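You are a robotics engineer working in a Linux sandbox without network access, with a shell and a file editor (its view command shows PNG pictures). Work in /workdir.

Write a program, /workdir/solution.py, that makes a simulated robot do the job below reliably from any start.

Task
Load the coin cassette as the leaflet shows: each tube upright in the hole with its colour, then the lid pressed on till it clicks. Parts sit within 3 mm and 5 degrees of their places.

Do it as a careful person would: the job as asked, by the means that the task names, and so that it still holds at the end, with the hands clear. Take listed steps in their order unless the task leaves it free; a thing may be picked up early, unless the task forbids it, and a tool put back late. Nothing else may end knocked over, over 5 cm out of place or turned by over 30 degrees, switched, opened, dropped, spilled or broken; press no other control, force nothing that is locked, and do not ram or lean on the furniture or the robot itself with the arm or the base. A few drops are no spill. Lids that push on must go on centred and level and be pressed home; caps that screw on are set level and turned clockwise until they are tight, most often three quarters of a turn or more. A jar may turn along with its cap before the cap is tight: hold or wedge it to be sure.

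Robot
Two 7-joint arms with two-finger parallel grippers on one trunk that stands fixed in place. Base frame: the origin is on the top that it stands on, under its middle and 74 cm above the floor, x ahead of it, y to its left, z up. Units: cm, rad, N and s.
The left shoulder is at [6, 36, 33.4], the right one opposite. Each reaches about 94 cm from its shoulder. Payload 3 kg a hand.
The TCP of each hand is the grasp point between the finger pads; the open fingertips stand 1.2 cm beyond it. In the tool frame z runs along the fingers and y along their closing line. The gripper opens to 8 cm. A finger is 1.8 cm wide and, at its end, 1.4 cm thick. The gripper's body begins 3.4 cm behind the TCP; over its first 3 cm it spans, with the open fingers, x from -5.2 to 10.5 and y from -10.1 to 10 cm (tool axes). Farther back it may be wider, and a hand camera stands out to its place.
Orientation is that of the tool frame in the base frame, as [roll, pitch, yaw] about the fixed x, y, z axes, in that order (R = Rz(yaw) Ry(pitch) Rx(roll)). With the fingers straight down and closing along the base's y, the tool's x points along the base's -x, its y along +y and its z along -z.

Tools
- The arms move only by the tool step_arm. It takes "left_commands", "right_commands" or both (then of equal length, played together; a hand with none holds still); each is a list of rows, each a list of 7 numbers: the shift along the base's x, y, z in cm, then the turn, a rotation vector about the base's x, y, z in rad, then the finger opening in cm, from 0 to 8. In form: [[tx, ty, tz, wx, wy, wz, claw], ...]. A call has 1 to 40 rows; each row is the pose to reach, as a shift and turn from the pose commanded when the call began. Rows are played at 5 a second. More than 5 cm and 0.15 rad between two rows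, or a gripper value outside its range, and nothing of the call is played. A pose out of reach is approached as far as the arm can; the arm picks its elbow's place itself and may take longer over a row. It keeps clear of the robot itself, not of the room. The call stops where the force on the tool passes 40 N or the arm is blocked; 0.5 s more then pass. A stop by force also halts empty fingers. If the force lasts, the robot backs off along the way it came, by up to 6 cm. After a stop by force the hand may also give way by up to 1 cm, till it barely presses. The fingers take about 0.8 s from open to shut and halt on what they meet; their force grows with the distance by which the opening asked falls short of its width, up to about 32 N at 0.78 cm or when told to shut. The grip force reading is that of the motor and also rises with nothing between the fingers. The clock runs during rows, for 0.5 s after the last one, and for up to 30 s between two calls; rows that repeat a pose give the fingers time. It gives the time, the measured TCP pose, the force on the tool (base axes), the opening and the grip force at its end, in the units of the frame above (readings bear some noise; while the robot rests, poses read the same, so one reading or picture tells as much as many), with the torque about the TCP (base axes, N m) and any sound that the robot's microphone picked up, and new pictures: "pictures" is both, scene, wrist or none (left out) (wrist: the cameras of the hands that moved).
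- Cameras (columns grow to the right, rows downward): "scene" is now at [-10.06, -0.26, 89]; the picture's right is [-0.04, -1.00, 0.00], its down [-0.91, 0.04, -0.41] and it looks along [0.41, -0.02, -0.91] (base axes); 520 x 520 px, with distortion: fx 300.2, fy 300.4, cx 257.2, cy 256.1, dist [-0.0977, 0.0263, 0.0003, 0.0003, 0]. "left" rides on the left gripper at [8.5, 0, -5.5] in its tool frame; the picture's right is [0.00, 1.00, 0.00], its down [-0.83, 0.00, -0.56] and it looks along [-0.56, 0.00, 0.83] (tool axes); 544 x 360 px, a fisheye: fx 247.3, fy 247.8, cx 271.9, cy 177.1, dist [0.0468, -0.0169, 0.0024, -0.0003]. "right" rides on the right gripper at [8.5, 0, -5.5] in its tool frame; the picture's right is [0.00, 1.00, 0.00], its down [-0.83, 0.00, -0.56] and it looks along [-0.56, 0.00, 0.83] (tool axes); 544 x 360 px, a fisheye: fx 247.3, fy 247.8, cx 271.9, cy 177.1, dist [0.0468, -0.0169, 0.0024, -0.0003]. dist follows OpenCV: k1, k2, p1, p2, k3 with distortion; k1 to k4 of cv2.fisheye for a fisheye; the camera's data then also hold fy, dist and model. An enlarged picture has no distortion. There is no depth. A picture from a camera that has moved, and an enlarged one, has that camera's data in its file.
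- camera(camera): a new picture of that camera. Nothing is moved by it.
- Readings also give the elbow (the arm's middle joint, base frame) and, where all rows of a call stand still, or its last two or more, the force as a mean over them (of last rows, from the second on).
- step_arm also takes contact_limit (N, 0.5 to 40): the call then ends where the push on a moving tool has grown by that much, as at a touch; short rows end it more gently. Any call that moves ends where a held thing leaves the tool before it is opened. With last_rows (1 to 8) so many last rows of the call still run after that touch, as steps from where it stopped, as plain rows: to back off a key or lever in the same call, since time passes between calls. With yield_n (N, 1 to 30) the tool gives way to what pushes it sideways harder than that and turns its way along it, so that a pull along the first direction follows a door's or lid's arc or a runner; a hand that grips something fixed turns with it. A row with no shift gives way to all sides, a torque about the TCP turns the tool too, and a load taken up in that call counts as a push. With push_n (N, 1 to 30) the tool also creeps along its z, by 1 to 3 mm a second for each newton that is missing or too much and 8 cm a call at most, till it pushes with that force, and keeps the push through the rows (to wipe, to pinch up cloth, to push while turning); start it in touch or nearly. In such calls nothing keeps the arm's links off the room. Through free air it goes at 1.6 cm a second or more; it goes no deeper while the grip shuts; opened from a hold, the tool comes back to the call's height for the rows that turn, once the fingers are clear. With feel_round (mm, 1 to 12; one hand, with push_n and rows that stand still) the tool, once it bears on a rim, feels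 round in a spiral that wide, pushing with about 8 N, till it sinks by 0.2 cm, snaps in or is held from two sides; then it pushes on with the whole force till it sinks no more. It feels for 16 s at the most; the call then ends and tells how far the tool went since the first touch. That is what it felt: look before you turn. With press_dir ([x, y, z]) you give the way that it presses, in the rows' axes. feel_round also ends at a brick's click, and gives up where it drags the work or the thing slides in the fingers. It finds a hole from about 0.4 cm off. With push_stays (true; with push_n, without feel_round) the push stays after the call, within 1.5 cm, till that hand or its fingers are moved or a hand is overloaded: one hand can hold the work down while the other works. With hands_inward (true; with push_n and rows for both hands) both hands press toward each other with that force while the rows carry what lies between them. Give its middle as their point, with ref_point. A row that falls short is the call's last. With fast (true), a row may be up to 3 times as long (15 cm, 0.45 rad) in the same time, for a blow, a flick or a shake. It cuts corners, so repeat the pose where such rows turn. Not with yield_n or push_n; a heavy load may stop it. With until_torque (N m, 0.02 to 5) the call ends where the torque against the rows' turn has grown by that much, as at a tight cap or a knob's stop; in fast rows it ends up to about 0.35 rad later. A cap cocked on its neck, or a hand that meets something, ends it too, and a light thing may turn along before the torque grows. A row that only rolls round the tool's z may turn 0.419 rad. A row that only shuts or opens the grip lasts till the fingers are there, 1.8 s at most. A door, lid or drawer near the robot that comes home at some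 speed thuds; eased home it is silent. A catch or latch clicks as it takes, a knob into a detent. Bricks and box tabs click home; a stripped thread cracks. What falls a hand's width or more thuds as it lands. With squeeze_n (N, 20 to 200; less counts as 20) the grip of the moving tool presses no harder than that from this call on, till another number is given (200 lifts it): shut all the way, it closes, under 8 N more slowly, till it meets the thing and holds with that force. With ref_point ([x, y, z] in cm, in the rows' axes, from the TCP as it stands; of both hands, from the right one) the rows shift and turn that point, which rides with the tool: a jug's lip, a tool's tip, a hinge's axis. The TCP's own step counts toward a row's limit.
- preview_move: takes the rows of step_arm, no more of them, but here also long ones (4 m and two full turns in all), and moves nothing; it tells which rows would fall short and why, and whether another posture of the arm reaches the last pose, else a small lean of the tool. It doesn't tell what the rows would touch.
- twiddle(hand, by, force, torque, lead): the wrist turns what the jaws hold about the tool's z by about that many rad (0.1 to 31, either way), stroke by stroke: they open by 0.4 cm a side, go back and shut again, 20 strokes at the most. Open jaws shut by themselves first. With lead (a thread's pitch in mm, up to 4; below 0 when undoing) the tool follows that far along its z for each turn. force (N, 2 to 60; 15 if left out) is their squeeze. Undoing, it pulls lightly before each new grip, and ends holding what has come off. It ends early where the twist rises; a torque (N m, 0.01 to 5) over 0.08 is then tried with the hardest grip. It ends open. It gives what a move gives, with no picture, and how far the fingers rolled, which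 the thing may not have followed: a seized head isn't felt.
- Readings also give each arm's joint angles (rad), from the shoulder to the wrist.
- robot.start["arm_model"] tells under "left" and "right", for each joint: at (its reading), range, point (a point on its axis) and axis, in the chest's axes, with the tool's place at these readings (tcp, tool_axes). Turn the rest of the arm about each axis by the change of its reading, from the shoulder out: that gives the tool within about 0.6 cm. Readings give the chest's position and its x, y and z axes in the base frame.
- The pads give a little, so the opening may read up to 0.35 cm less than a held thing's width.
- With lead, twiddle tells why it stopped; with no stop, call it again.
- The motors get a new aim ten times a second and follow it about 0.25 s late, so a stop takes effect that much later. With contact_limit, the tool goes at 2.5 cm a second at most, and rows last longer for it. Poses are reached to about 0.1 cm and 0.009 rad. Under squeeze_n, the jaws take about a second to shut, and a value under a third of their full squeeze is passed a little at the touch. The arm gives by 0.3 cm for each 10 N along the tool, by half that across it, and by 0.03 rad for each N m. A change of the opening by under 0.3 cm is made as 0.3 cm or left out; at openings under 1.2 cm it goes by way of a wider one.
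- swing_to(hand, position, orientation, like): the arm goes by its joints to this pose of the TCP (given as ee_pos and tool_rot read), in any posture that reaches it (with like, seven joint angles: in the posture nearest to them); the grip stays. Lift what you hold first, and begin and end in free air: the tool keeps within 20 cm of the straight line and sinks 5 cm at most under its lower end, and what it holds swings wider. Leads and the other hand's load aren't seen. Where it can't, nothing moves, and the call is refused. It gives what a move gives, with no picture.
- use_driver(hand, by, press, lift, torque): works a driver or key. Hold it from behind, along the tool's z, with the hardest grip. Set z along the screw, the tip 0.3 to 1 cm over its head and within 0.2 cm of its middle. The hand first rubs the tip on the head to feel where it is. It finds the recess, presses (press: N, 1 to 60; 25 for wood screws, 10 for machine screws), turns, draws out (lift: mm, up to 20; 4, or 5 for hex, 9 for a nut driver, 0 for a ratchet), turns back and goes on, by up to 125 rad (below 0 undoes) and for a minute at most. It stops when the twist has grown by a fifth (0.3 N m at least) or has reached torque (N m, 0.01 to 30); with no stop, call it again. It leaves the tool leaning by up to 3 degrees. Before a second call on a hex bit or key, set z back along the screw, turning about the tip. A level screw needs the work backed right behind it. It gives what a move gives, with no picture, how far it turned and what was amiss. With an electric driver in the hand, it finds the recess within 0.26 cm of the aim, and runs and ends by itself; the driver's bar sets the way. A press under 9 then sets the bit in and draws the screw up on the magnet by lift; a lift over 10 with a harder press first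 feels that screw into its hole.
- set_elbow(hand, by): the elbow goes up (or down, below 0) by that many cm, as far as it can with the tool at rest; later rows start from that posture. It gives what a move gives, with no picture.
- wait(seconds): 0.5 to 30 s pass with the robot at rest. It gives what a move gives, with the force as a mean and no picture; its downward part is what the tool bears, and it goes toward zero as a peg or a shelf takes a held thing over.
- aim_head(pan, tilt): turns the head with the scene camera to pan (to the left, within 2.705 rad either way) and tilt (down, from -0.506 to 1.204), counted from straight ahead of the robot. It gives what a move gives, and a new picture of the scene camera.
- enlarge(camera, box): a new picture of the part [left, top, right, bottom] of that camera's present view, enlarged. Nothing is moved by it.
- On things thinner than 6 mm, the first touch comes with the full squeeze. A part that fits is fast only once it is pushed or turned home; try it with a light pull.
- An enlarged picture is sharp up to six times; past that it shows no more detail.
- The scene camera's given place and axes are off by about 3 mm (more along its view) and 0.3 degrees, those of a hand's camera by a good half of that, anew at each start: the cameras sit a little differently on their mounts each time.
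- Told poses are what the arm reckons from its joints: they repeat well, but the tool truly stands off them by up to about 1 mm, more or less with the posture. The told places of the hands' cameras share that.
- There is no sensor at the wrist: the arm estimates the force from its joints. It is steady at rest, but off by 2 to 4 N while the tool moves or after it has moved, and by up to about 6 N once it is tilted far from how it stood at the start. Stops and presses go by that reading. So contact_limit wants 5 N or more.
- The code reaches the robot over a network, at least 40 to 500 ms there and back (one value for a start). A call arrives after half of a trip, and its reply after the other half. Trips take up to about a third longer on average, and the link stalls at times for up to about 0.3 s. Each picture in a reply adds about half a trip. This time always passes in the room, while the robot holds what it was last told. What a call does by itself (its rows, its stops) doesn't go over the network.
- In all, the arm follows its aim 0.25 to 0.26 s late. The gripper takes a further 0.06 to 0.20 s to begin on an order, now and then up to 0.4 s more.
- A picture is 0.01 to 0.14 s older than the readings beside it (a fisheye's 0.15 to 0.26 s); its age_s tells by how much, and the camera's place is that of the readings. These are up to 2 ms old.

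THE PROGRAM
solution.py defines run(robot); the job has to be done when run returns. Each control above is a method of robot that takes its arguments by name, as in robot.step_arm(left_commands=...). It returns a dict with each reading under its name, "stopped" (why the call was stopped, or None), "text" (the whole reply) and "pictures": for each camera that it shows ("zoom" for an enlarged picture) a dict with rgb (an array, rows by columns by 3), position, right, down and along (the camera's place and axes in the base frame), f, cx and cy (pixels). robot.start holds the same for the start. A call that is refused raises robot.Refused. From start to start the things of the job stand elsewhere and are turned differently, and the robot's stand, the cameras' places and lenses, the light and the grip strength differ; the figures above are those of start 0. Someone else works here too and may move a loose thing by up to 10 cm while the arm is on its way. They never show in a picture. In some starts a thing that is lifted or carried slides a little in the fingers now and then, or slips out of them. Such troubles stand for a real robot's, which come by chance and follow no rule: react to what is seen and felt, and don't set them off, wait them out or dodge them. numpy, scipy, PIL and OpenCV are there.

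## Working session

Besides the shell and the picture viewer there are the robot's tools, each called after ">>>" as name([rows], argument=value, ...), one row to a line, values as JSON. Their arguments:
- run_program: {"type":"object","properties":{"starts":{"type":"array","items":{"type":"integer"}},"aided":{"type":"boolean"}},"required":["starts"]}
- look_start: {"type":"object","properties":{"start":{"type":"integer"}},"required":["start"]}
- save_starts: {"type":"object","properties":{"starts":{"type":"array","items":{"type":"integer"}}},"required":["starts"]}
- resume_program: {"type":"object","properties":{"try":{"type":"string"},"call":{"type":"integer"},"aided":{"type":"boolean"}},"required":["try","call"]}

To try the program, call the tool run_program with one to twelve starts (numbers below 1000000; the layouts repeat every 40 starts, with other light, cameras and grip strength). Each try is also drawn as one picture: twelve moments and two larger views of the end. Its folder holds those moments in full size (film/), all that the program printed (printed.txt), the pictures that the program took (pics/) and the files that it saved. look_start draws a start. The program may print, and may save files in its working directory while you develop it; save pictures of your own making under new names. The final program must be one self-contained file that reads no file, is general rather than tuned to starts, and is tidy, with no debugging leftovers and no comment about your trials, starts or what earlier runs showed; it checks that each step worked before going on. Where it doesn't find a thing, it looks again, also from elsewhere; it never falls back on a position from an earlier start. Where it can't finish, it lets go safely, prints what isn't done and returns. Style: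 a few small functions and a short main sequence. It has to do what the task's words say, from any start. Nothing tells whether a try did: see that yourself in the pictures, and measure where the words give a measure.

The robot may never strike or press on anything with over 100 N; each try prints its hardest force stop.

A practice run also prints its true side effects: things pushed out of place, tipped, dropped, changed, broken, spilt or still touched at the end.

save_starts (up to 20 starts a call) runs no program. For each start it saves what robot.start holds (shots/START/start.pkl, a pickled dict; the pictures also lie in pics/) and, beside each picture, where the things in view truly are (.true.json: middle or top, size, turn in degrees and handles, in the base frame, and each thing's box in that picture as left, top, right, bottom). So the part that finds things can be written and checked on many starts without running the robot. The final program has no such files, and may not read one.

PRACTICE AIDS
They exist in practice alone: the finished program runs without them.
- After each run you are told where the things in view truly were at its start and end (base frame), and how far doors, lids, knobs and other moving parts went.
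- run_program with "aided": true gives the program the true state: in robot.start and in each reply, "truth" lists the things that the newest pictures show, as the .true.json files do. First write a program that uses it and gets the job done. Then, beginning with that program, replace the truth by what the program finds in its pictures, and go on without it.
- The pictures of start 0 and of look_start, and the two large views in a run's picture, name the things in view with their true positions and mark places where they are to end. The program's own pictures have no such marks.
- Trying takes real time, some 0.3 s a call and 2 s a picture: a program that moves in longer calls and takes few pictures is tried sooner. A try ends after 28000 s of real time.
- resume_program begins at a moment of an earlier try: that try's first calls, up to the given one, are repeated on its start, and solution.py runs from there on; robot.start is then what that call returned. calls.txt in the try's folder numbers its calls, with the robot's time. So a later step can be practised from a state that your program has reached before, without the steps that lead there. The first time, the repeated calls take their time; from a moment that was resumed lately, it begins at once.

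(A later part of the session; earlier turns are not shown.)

View /workdir/v/a.png

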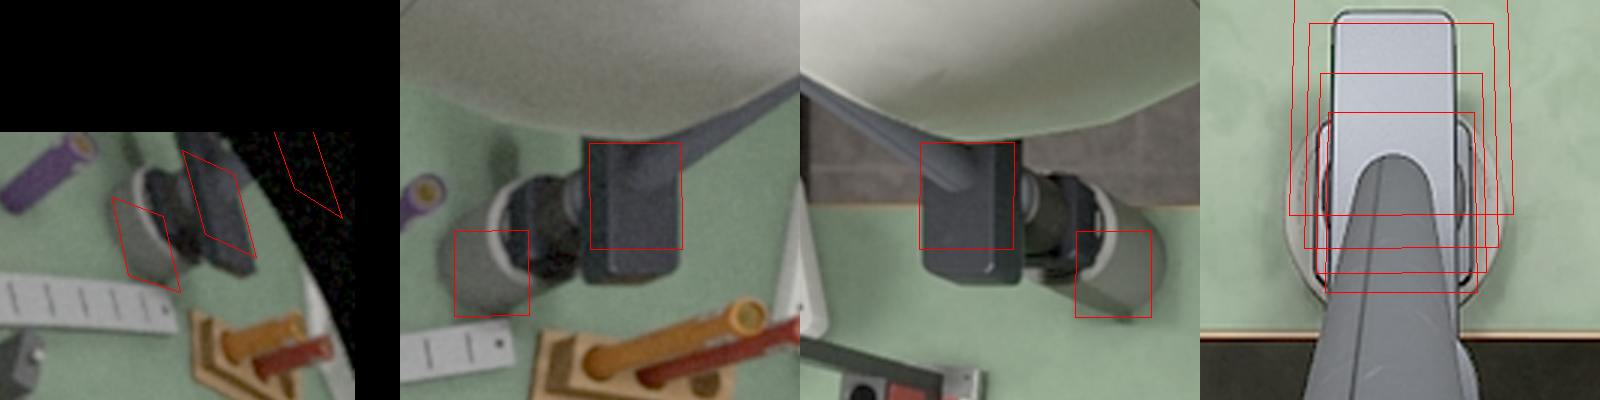

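```bash
cd /workdir && cat src/a_shapes.py src/b_see.py
```

```text
"""Load the coin cassette: each tube into the hole of its colour, then the lid.

Lengths are in cm. A pose is (x, y, z, roll, pitch, yaw) in the base frame.
A hand's pose has its x toward the hand camera and its z toward the wrist.
"""
from itertools import product

import cv2
import numpy as np
from scipy.spatial.transform import Rotation

# ---------------------------------------------------------------- geometry


def pose_at(x=0., y=0., z=0., roll=0., pitch=0., yaw=0.):
    """One pose, or an array of poses where the arguments are arrays."""
    return np.stack(np.broadcast_arrays(x, y, z, roll, pitch, yaw), -1).astype(float)


def grid(*axes):
    """All combinations of the given values, one in each row."""
    return np.array(list(product(*map(np.atleast_1d, axes))), float)


def axes_of(pose):
    return Rotation.from_euler('xyz', pose[..., 3:]).as_matrix()


def to_base(pose, points):
    return points @ axes_of(pose).swapaxes(-1, -2) + pose[..., None, :3]


def to_local(pose, points):
    return (points - pose[:3]) @ axes_of(pose)


def unit(v):
    return v / (np.linalg.norm(v, axis=-1, keepdims=True) + 1e-9)


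def wrapped(angle, period=2 * np.pi):
    return (angle + period / 2) % period - period / 2


def grip_of(hands, things):
    """How things sit in hands: their place in the hand's axes and the difference in angles."""
    offset = (things - hands)[..., None, :3] @ axes_of(hands)
    return np.concatenate([offset[..., 0, :], (things - hands)[..., 3:]], -1)


def thing_in(hands, grip):
    return np.concatenate([to_base(hands, grip[None, :3])[..., 0, :], hands[..., 3:] + grip[3:]], -1)


def hand_for(things, grips):
    hands = things - grips
    hands[..., 4] = wrapped(hands[..., 4])
    hands[..., :3] = things[..., :3] - (axes_of(hands) @ grips[..., :3, None])[..., 0]
    return hands


def box(x, y, z):
    """A box as its low and its high corner. One number stands for plus and minus."""
    return np.array([(-r, r) if np.isscalar(r) else r for r in (x, y, z)], float).T


def path(*corners, step=.5):
    """Points along straight lines, each with the direction of its line."""
    parts = []
    for a, b in zip(np.array(corners, float), np.array(corners[1:], float)):
        n = int(np.linalg.norm(b - a) / step) + 1
        along = (np.arange(n)[:, None] + .5) / n
        parts.append(np.c_[a + along * (b - a), np.tile(unit(b - a), (n, 1))])
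    return np.vstack(parts)


def rectangle(x, y, z, step=.5):
    (x0, y0, _), (x1, y1, _) = box(x, y, 0)
    return path((x0, y0, z), (x1, y0, z), (x1, y1, z), (x0, y1, z), (x0, y0, z), step=step)


def circle(x, y, z, radius, n=20):
    c, s = np.cos(np.arange(n) * 2 * np.pi / n), np.sin(np.arange(n) * 2 * np.pi / n)
    return np.c_[x + radius * c, y + radius * s, np.full(n, z), -s, c, np.zeros(n)]


# ---------------------------------------------------------------- the things

# Tube radii, in the order of the leaflet and of the holes. A tube's z points to its coin.
TUBES = dict(purple=1.468, yellow=1.342, green=1.392, orange=1.292, blue=1.168, red=1.242)
HALF = 5.25                                     # half the length of a tube
HOLES = {name: (k - 2.5) * 3.8 for k, name in enumerate(TUBES)}
ROW, PIN = .4, 12.3                             # y of the holes and x of the pins in the frame
PLATE, BLOCK, POST, PIN_TOP = .85, 4.2, 11.9, 12.85
STAND_HOLES = grid((-4.8, 0, 4.8), 0, .7 + HALF)
SEATS = {name: np.array([x, ROW, 1.2 + HALF]) for name, x in HOLES.items()}
SEATS['lid'] = np.array([0, ROW, POST + .8])
LEAN = .5                                       # of the leaflet, per cm of height

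SOLIDS = {name: [box(r, r, HALF)] for name, r in TUBES.items()}
SOLIDS.update(
    table=[box(300, 300, (-50, 0))],
    wall=[box((0, 50), 300, 300)],
    robot=[box((-3, 5), 3.5, (0, 100)), box((-9, 13), (29, 43), (0, 40)), box((-9, 13), (-43, -29), (0, 40))],
    hand=[box(5.2, 10.1, (3.4, 9)), box(1, (1.5, 3.8), (-1.2, 3.4)), box(1, (-3.8, -1.5), (-1.2, 3.4))],
    tape=[box(6, 6, (0, 2.5))],
    lid=[box(13.4, 2.1, .8)],
    stand=[box(8, 3.6, (0, .7)), box(7.2, 2.5, (0, 2.7))],
    leaflet=[box((LEAN * z, 19.3), 21, (0, z + 2.5)) for z in np.arange(0, 26, 2)],
    frame=[box(13.9, 4.35, (0, PLATE)), box(13.15, (-1.5, 2.3), (0, BLOCK)),
           box((11.42, 13.15), (-1.5, 2.3), (0, POST)), box((-13.15, -11.42), (-1.5, 2.3), (0, POST))])

# Hue in degrees, saturation and brightness, each from and to, with the mat as white balance.
COLOURS = dict(
    purple=(250, 320, .16, 1, .1, 9), yellow=(42, 66, .6, 1, .3, 9), green=(85, 160, .42, 1, .15, 9),
    orange=(19, 38, .72, 1, .3, 9), blue=(195, 245, .22, 1, .15, 9), red=(-20, 17, .55, 1, .2, 9),
    wood=(15, 42, .33, 1, .3, 9), mat=(70, 150, .14, .38, .1, 9), dark=(-30, 330, 0, .4, 0, .55),
    grey=(-30, 330, 0, .13, 0, 9), pale=(-30, 330, 0, .18, .75, 9))


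def on_leaflet(y, z):
    return grid(0, y, z) @ [[1, 0, 0], [0, 1, 0], [LEAN, 0, 1]]


def tube_look(name, r):
    """A tube as seen from its y side. Its window and its label hide some of the colour."""
    def bands(angles, zs, radius):
        return np.array([[(radius * np.sin(a), radius * np.cos(a), z) for a in angles] for z in zs])

    return [(name, .7, bands((-1, -.5, 0, .5, 1), np.linspace(-5, 3.5, 8), .85 * r)),
            (name, .3, bands((-1, -.5, 0, .5, 1), np.linspace(-5, 5, 8), .85 * r).reshape(-1, 3)),
            ('mat', -.5, grid((-.7 * r, .7 * r), 0, np.linspace(-5, 5, 9))),
            ('mat', -.4, np.r_[circle(0, 0, -5, .7 * r, 6), circle(0, 0, 5, .7 * r, 6)][:, :3]),
            (name, -1, grid((-r - 2, -r - .5, r + .5, r + 2), 0, np.linspace(-7, 7, 7))),
            (name, -.3, grid((-.5, .5), (-r, r), (-6.5, 6.5)))]


# How things look: groups of points, each with a colour that speaks for or against.
# Where a group comes in bands, the best point of each band counts.
LOOKS = {name: tube_look(name, r) for name, r in TUBES.items()}
LOOKS.update(
    lid=[('grey', .7, rectangle(12.9, 1.6, .8, 2.5)[:, :3]),
         ('mat', -.3, rectangle(12.9, 1.6, .8, 2.5)[:, :3]),
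         ('mat', .3, rectangle(14, 2.7, 0, 2.5)[:, :3]),
         ('grey', -.7, rectangle(15, 3.7, 0, 2.5)[:, :3])],
    stand=[('wood', 1, rectangle(7.3, 2.9, 1, 2)[:, :3]),
           ('wood', -1, rectangle(8.8, 4.4, 1, 2)[:, :3])],
    tape=[('blue', 1, circle(0, 0, 2.4, 4.8)[:, :3]), ('blue', -1, circle(0, 0, 1.2, 7)[:, :3])],
    leaflet=[('pale', 1, on_leaflet(np.linspace(-20, 20, 11), (1, 25.5))),
             ('pale', .5, on_leaflet((-20, 20), np.linspace(1, 25, 7))),
             ('pale', -1, on_leaflet(np.linspace(-20, 20, 11), (-1.5, 28))),
             ('pale', -.5, on_leaflet((-22.5, 22.5), np.linspace(1, 25, 7)))],
    frame=[('dark', .4, np.r_[grid(np.linspace(-PIN, PIN, 9), (-1, 1.8), BLOCK),
                              grid((-PIN, PIN), (-1, 1.8), (7, 9, 11.5))]),
           ('pale', .5, grid(np.linspace(-13, 13, 9), (-3.8, 2.9, 3.8), PLATE)),
           ('mat', -.3, rectangle(13.4, 3.8, PLATE, 3)[:, :3]),
           ('mat', .3, rectangle(14.5, 5, 0, 3)[:, :3])]
    + [(name, .1, grid((x - .8, x + .8), -2.35, PLATE)) for name, x in HOLES.items()])

# The edges by which the frame and the lid are measured.
EDGES = dict(
    lid=np.vstack([rectangle(13.4, 2.1, .8)] + [circle(x, 0, .8, .44, 12) for x in (-PIN, PIN)]
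                  + [rectangle((x - .16, x + .16), 1.38, .8, .3) for x in HOLES.values()]),
    frame=np.vstack(
        [rectangle(13.9, 4.35, PLATE, .7), rectangle(11.42, (-1.52, 2.32), BLOCK, .7)]
        + [rectangle((x - 1.5, x + 1.5), (-3, -1.7), PLATE) for x in HOLES.values()]
        + [circle(x, ROW, BLOCK - .15, TUBES[name] + .05) for name, x in HOLES.items()]
        + [rectangle(sorted((11.42 * side, 13.15 * side)), (-1.5, 2.3), POST, .4) for side in (-1, 1)]
        + [path((x, y, BLOCK), (x, y, POST), step=.8) for x, y in grid((-13.15, -11.42, 11.42, 13.15), (-1.5, 2.3))]))


def edges(name, eye):
    """Points on a thing's edges with their directions, for an eye given in its own axes."""
    if name not in TUBES:
        return EDGES[name]
    r = TUBES[name]
    angles = np.arctan2(eye[1], eye[0]) + np.array([-1, 1]) * np.arccos(min(1, r / np.hypot(*eye[:2])))
    sides = [path((x, y, .2 - HALF), (x, y, HALF - .2), step=.3) for x, y in r * np.c_[np.cos(angles), np.sin(angles)]]
    return np.vstack(sides + [circle(0, 0, z, r - .02, 40) for z in (.05 - HALF, HALF - .05)])


def hull(name):
    """Points all round a tube or the lid."""
    if name in TUBES:
        return np.vstack([circle(0, 0, z, TUBES[name], 6)[:, :3] for z in np.linspace(-HALF, HALF, 6)])
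    return np.vstack([rectangle(13.4, 2.1, z, 1.5)[:, :3] for z in (-.8, .8)])


def width_of(name):
    return 2 * TUBES.get(name, 2.1)


def hand_points(opening):
    """Points all round the fingers, the body, the camera and the wrist of a hand."""
    pads = np.array([-1, 1])[:, None] * (opening / 2 + np.array([0, 1.4, 2.7]))
    return np.vstack(
        [grid((-.9, .9), pads[:, :2].ravel(), (-1.2, .4)), grid((-1, 1), pads[:, 2], 2),
         grid(np.linspace(-3.2, 3.2, 5), np.linspace(-10.1, 10.1, 13), 3.4),
         grid(np.r_[-5.2, 5:11.5:1.8], np.linspace(-2.6, 2.6, 4), 3.8), grid((-5.2, 11.5), (-2.6, 0, 2.6), (6.4, 9.5)),
         rectangle(3.2, 10.1, 6.4, 2)[:, :3], rectangle(3.2, 10.1, 9.3, 3)[:, :3]]
        + [circle(0, 0, z, 6.5, 10)[:, :3] for z in (13, 18, 23, 28)])


def gap(things, points, pad=0.):
    """Distance from each point to the nearest of the things, which are widened by pad."""
    flat, nearest = points.reshape(-1, 3), np.full(points.shape[:-1], 20.).ravel()
    for name, pose in things.items():
        solids = np.array(SOLIDS[name.split()[0]]) + np.array([[-pad, -pad, 0], [pad, pad, 0]])
        local = to_local(pose, flat)
        if name in TUBES or name == 'tape':
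            local = np.c_[np.hypot(local[:, 0], local[:, 1]), np.zeros(len(local)), local[:, 2]]
        near = np.flatnonzero(((local > solids[:, 0].min(0) - 9) & (local < solids[:, 1].max(0) + 9)).all(1))
        for low, high in solids:
            out = np.maximum(low - local[near], local[near] - high)
            nearest[near] = np.minimum(nearest[near], np.linalg.norm(out.clip(0), axis=1) + out.max(1).clip(max=0))
    return nearest.reshape(points.shape[:-1])


def without(things, *names):
    return {name: pose for name, pose in things.items() if name not in names}


def seat_of(name, frame):
    return np.r_[to_base(frame, SEATS[name][None])[0], frame[3:]]


# ---------------------------------------------------------------- seeing

TABLE = grid(np.arange(-15, 76, 1.25), np.arange(-65, 66, 1.25))


class View:
    """A picture with its camera and a map for each colour."""

    def __init__(self, picture):
        self.picture = picture
        self.eye = np.array(picture['position'], float)
        self.axes = np.array([picture[k] for k in ('right', 'down', 'along')], float)
        rgb = cv2.GaussianBlur(picture['rgb'].astype(np.float32), (0, 0), .7) + 1
        hue, saturation, value = cv2.split(cv2.cvtColor(rgb, cv2.COLOR_RGB2HSV))
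        mat = (abs(hue - 108) < 35) & (abs(saturation - .24) < .12) & (value > 30)
        rgb *= (.8, 1, .77) / np.median(rgb[mat], 0) if mat.mean() > .02 else 1 / np.median(rgb)
        hsv = cv2.cvtColor(rgb, cv2.COLOR_RGB2HSV)
        hsv[..., 0] = (hsv[..., 0] + 30) % 360 - 30
        self.maps = {name: cv2.GaussianBlur(
            np.float32(cv2.inRange(hsv, np.float32(c[::2]), np.float32(c[1::2])) > 0), (0, 0), 1)
            for name, c in COLOURS.items()}

    def pixels(self, points):
        p = self.picture
        x, y, z = np.moveaxis(np.float32((points - self.eye) @ self.axes.T), -1, 0)
        k1, k2 = np.float32(p['dist'][:2]) if p.get('model') in ('fisheye', 'radial') else (0, 0)
        off = np.hypot(x, y) + 1e-6
        r = np.arctan2(off, z) if p.get('model') == 'fisheye' else off / np.maximum(z, 1)
        scale = r * (1 + r * r * (k1 + k2 * r * r)) / off
        return np.stack([p['f'] * scale * x + p['cx'], p.get('fy', p['f']) * scale * y + p['cy']], -1)

    def sample(self, image, points):
        """The image's values at an array of rows of points."""
        return cv2.remap(image, np.float32(self.pixels(points)), None, cv2.INTER_LINEAR)

    def colour(self, name, points):
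        return self.sample(self.maps[name], points)


def likeness(views, name, poses):
    """How much the pictures look like the thing at each pose: up to about 1 for each view."""
    score, axes = np.zeros(len(poses)), axes_of(poses)
    for view in views:
        if name in TUBES:
            side = unit(np.cross(view.eye - poses[:, :3], axes[..., 2]))
            axes = np.stack([side, np.cross(axes[..., 2], side), axes[..., 2]], -1)
        for colour, weight, points in LOOKS[name]:
            found = view.colour(colour, points.reshape(-1, 3) @ axes.swapaxes(1, 2) + poses[:, None, :3])
            score += weight * found.reshape(len(poses), len(points), -1).max(2).mean(1)
    return score


def climb(score, pose, spread, rounds=10):
    """Cross-entropy search for the best pose near the given one. Gives it and its score."""
    rng, steps = np.random.default_rng(0), np.diag(spread)
    for _ in range(rounds):
        trials = pose + rng.normal(size=(250, len(steps))) @ steps
        best = trials[np.argsort(score(trials))[-25:]]
        pose, steps = best.mean(0), (best - pose) / 5
    return pose, score(pose[None])[0]


def search(views, name, height, pitch=0., turns=24, taken=None):
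    """The best pose on the table for a thing at this height and pitch, and its score."""
    def score(poses):
        return likeness(views, name, poses) - (gap(taken or {}, poses[:, :3] * (1, 1, 0) + (0, 0, .3), 1) < 0)

    colour, _, points = LOOKS[name][0]
    cells = np.c_[TABLE, np.full(len(TABLE), height + points[..., 2].mean())]
    hits = sum(view.colour(colour, cells[None])[0] for view in views)
    seeds = TABLE[hits >= min(.3, np.sort(hits)[-4])][:5000]
    poses = pose_at(*seeds.T[..., None], height, 0, pitch, np.arange(turns) * 2 * np.pi / turns).reshape(-1, 6)
    first = np.concatenate([score(part) for part in np.array_split(poses, len(poses) // 4000 + 1)])
    spread = pose_at(.7, .7, yaw=.08 * (turns > 1))
    return max((climb(score, poses[k], spread, 6) for k in np.argsort(first)[-4:]), key=lambda found: found[1])


def fit_edges(view, name, pose, spread, blur, others):
    """The nearby pose at which the thing's edges lie on the picture's, and the share that do."""
    lines = edges(name, to_local(pose, view.eye))
    points = to_base(pose, lines[:, :3])
    pixels = view.pixels(points)
    sight = points[:, None] + (view.eye - points)[:, None] * np.linspace(.015, .8, 60)[:, None]
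    image = cv2.GaussianBlur(np.sqrt(np.float32(view.picture['rgb'])), (0, 0), blur)
    shown = (gap({**others, name: pose}, sight).min(1) > -.08) & (abs(pixels / image.shape[1::-1] - .5) < .48).all(1)
    if shown.sum() < 30:
        return pose, 0
    along = unit(view.pixels(to_base(pose, lines[:, :3] + .05 * lines[:, 3:])) - pixels)[shown]
    slopes = [cv2.Sobel(image, -1, *order) for order in ((1, 0), (0, 1))]
    steepest = cv2.dilate(np.sqrt((slopes[0] ** 2 + slopes[1] ** 2).sum(2)), np.ones((int(6 * blur),) * 2))
    slopes = [slope / (cv2.GaussianBlur(steepest, (0, 0), blur)[..., None] + .6 / blur) for slope in slopes]

    def score(poses):
        right, down = (view.sample(slope, to_base(poses, lines[shown, :3])) for slope in slopes)
        across = np.linalg.norm(right * along[:, 1:] - down * along[:, :1], axis=2)
        return across.mean(1) - .005 * (((poses - pose) / (spread + 1e-9)) ** 2).sum(1)

    return climb(score, pose, spread, 16)


def measure(view, name, guess, doubt, slack=np.zeros(6), others=None):
    """A thing's pose in a close picture: by colour within doubt, then by edges, also within slack."""
    pose, _ = climb(lambda poses: likeness([view], name, poses), guess, doubt)
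    pose, _ = fit_edges(view, name, pose, doubt / 2, 4, others or {})
    pose, quality = fit_edges(view, name, pose, doubt / 8 + slack, 1.3, others or {})
    if quality < .2:
        raise Retry(f'{name}: not where it was expected')
    return pose


def enlarged(robot, camera, lens, points):
    """A view, enlarged to hold these points of the lens's view."""
    size = np.array(lens.picture['rgb'].shape[1::-1])
    pixels = lens.pixels(points).clip(0, size)
    half = np.clip(np.ptp(pixels, axis=0).max() / 2 + 12, 45, size.min() / 2)
    middle = np.clip((pixels.min(0) + pixels.max(0)) / 2, half, size - half)
    return View(robot.enlarge(camera=camera, box=np.r_[middle - half, middle + half].tolist())['pictures']['zoom'])
```

```bash
cd /workdir && cat src/c_arm.py src/d_scene.py
```

```text
# ---------------------------------------------------------------- an arm


class Retry(Exception):
    """A step did not work, so the table has to be looked at anew."""


def between(corners, length, turn):
    """Poses from one corner to the next, at most this far apart, without the first corner."""
    parts = []
    for a, b in zip(corners, corners[1:]):
        n = int(max(np.linalg.norm((b - a)[:3]) / length, np.linalg.norm((b - a)[3:]) / turn)) + 1
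        parts.append(np.linspace(a, b, n + 1)[1:])
    return np.vstack(parts)


class Arm:
    """One arm: its readings, the pose it was told (aim) and a model of its joints."""

    def __init__(self, robot, side):
        self.robot, self.side = robot, side
        self.sign = 1 if side == 'left' else -1
        self.model = {key: np.array(value) for key, value in robot.start['arm_model'][side].items()}
        self.chest = np.array(robot.start['chest position'])
        self.shoulder = self.chest + self.model['point'][0]
        self.rest = self.unwound(pose_at(30, 66 * self.sign, 42, 0, .15, np.pi / 2 * self.sign))
        self.opening, self.clicked = 8., False
        self.aim = np.full(6, np.pi)
        self.read(robot.start)
        self.pose = self.aim = self.lens_pose = self.unwound(self.pose)
        self.lens = View(robot.start['pictures'][side])

    def read(self, reply):
        self.pose = np.r_[reply[self.side + '_ee_pos'], reply[self.side + '_tool_rot']]
        self.pose[3] = wrapped(self.pose[3] - np.pi)
        self.pose[5] = self.aim[5] + wrapped(self.pose[5] - self.aim[5])
        self.width = reply[self.side + '_width']
        self.angles = np.array(reply[self.side + '_joint angles'])
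        self.clicked |= any(word in str(reply.get('heard')) for word in ('snap', 'click'))
        return reply

    def bearing(self, poses):
        return np.arctan2(poses[..., 1] - self.shoulder[1], poses[..., 0] - self.shoulder[0])

    def unwound(self, poses):
        """The same poses, with the yaw counted from the middle of the last joint's range."""
        middle = self.bearing(poses) + np.pi + self.sign * self.model['range'][6].mean()
        return poses + pose_at(yaw=middle + wrapped(poses[..., 5] - middle) - poses[..., 5])

    def forward(self, angles):
        """TCP, hand axes, and a point and the axis of each joint, for rows of joint angles."""
        turn, shift, points, axes = np.eye(3)[None], np.tile(self.chest, (len(angles), 1)), [], []
        for point, axis, change in zip(self.model['point'], self.model['axis'], (angles - self.model['at']).T):
            points.append(shift + turn @ point)
            axes.append(np.broadcast_to(turn @ axis, shift.shape))
            turn = turn @ Rotation.from_rotvec(np.outer(change, axis)).as_matrix()
            shift = points[-1] - turn @ point
        hand = turn @ (self.model['tool_axes'].T * (1, -1, -1))
        return shift + turn @ self.model['tcp'], hand, np.stack(points, 1), np.stack(axes, 1)

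    def solve(self, poses):
        """Joint angles with the elbow up, their least distance from a limit, and the joints' places."""
        angles = np.tile([0, 0, 0, 2., 0, 1.2, 0], (len(poses), 1))
        angles[:, 0] = -self.sign * self.bearing(poses)
        angles[:, 6] = self.sign * (poses[:, 5] - self.bearing(poses) - np.pi)
        wanted, free = axes_of(poses), [0, 1, 3, 4, 5, 6]
        for _ in range(14):
            tcp, hand, points, axes = self.forward(angles)
            miss = np.c_[(poses[:, :3] - tcp) / 30, Rotation.from_matrix(wanted @ hand.swapaxes(1, 2)).as_rotvec()]
            effect = np.concatenate([np.cross(axes, tcp[:, None] - points) / 30, axes], 2)[:, free]
            step = np.linalg.solve(effect @ effect.swapaxes(1, 2) + .003 * np.eye(6), effect @ miss[..., None])[..., 0]
            angles[:, free] += step / np.maximum(1, 2 * abs(step).max(1, keepdims=True))
        low, high = self.model['range'].T
        room = np.minimum(angles - low, high - angles).min(1)
        return angles, np.where(abs(miss).max(1) < .01, room, -1), points

    def rows(self, poses):
        turns = Rotation.from_matrix(axes_of(poses) @ axes_of(self.aim).T).as_rotvec()
        for last, turn in zip(turns, turns[1:]):
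            if np.linalg.norm(turn - last) > np.pi:
                turn -= 2 * np.pi * unit(turn)
        rows = np.c_[poses[:, :3] - self.aim[:3], turns, np.full(len(poses), self.opening)]
        return {self.side + '_commands': rows.tolist()}

    def can_follow(self, corners):
        """Whether the robot itself expects to reach these poses in turn."""
        try:
            return 'every row is in reach' in self.robot.preview_move(
                **self.rows(between([self.aim, *corners], 100, .8)))['text']
        except self.robot.Refused:
            return False

    def play(self, poses, **options):
        """Go through the poses and tell whether the hand got to the last."""
        for part in np.array_split(poses, (len(poses) - 1) // 32 + 1):
            stopped = self.read(self.robot.step_arm(**self.rows(part), **options))['stopped']
            off = abs(self.pose - part[-1])
            on_aim = not stopped and off[:3].max() < .25 and off[3:].max() < .025
            self.aim = part[-1] if on_aim else self.pose
            if stopped or off[:3].max() > 1 or off[3:].max() > .08:
                return False
        return True

    def move(self, *corners):
        """Go from corner to corner through free air, easing in and out."""
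        for corner in corners:
            steps = between([self.aim, corner], 4, .085)
            if abs(corner - self.aim).max() < 1e-3:
                continue
            share = np.r_[.25, .5 + np.arange(len(steps)) + .25, len(steps), len(steps)].clip(0, len(steps)) / len(steps)
            if not self.play(self.aim + np.outer(share, corner - self.aim)):
                raise Retry(f'the {self.side} hand did not get where it was sent')

    def feel_to(self, pose, limit=8, step=.5):
        """Go to the pose slowly and tell whether nothing was in the way."""
        return self.play(between([self.aim, pose], step, .03), contact_limit=limit)

    def set_fingers(self, opening):
        self.opening = opening
        self.play(np.tile(self.aim, (3, 1)))

    def straighten(self):
        """Bring the joints back to their usual posture, with the hand where it is."""
        usual = self.solve(self.aim[None])[0][0]
        if abs(self.angles - usual).max() > .25:
            turn = (self.aim[3:] + (np.pi, 0, 0)).tolist()
            self.read(self.robot.swing_to(hand=self.side, position=self.aim[:3].tolist(),
                                          orientation=wrapped(np.array(turn)).tolist(), like=usual.tolist()))

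    def look_at(self, points):
        """An enlarged view of these points through the hand camera."""
        return enlarged(self.robot, self.side, self.lens, to_base(self.lens_pose, to_local(self.pose, points)))


# ---------------------------------------------------------------- the table

UP = pose_at(z=1)


def coin_vote(view, name, pose):
    """Above 0 where the label and the end faces say that a tube's coin is at its z end."""
    def share(colour, points):
        return view.colour(colour, to_base(pose, points)[None]).mean()

    r, eye = TUBES[name], unit(to_local(pose, view.eye))
    angles = np.arctan2(eye[1], eye[0]) + np.linspace(-1.3, 1.3, 14)
    band = np.array([(r * np.cos(a), r * np.sin(a), z) for a in angles for z in (3.8, 4.2, 4.6)])
    face = np.vstack([circle(0, 0, np.sign(eye[2]) * HALF, k * r)[:, :3] for k in (.2, .4, .6)])
    label = share('grey', band) - share('grey', band * (1, 1, -1))
    return 3 * label * np.hypot(*eye[:2]) + eye[2] * (1 - 2 * share(name, face)) * (share(name, band * (1, 1, 0)) > .3)


class Scene:
    """The poses of the things that a set of views shows."""

    def __init__(self, views):
        self.views, self.things, self.seated = views, {}, []
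        for name, turns, least in (('frame', 36, 1), ('leaflet', 24, .8), ('tape', 1, .6),
                                   ('stand 1', 24, .8), ('stand 2', 24, .8)):
            self.keep(name, *search(views, name.split()[0], 0, 0, turns, self.things), least)
        fixed = dict(self.things)
        for name in SEATS:
            self.keep(name, *self.find(name, fixed), .8 if name == 'lid' else .35)
        mat = TABLE[self.bare(TABLE[None])[0]]
        self.things.update(table=pose_at(), robot=pose_at(), wall=pose_at(np.percentile(mat[:, 0], 99) + 3))

    def keep(self, name, pose, score, least):
        if score > least:
            self.things[name] = pose

    def bare(self, points):
        """Whether some view shows the bare mat at each of these rows of points."""
        return np.max([view.colour('mat', points[..., :2] @ np.eye(2, 3)) for view in self.views], 0) > .6

    def find(self, name, fixed):
        """The best of the poses in which a tube or the lid can rest, and its score."""
        def near(pose, doubt):
            return climb(lambda poses: likeness(self.views, name, poses), pose, doubt, 6)

        if name == 'lid':
            found = [search(self.views, name, .8, 0, 36, fixed)]
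        else:
            found = [search(self.views, name, HALF, 0, 1, fixed), search(self.views, name, TUBES[name], np.pi / 2, 24, fixed)]
            found += [near(pose_at(*hole), pose_at(.2, .2))
                      for stand in fixed if stand.startswith('stand') for hole in to_base(fixed[stand], STAND_HOLES)]
        best = max(found, key=lambda pose_score: pose_score[1])
        if 'frame' in fixed:
            seat = seat_of(name, fixed['frame'])
            pose, score = near(seat, pose_at(.1, .1))
            if score > max(best[1], .35) and np.linalg.norm(pose[:2] - seat[:2]) < 1:
                self.seated.append(name)
                return pose, score
        return best


def survey(robot, arms, head, thorough=False):
    """Look over the table from the head and the resting hands, and from more places if thorough."""
    views = [enlarged(robot, 'scene', head, grid((-2, 62), (-10 * arm.sign, 54 * arm.sign), 0)) for arm in arms]
    for arm in arms:
        views.append(arm.look_at(grid((2, 58), (40 * arm.sign, -5 * arm.sign), 0)))
        for lookout in (pose_at(4, -38 * arm.sign), pose_at(10, -20 * arm.sign, pitch=.5))[:2 * thorough]:
            arm.move(arm.rest + lookout)
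            views.append(View(robot.camera(camera=arm.side)['pictures'][arm.side]))
        arm.move(arm.rest)
    return Scene(views)


def inspect(robot, arms, head, scene, name):
    """Enlarge a tube that is not standing, to learn just how it lies and which end is its top."""
    pose = scene.things[name]
    corners = to_base(pose, hull(name) * 1.3)
    views = [enlarged(robot, 'scene', head, corners)] + [arm.look_at(corners) for arm in arms]
    pose, _ = climb(lambda poses: likeness(views, name, poses), pose, pose_at(.4, .4, .3, 0, .08, .05))
    if abs(pose[4] - np.pi / 2) < .12:
        pose[2], pose[4] = TUBES[name], np.pi / 2
    votes = [coin_vote(view, name, climb(lambda poses: likeness([view], name, poses), pose, pose_at(.2, .2))[0])
             for view in views]
    scene.things[name] = pose if sum(votes) > 0 else pose - pose_at(pitch=np.pi)
```

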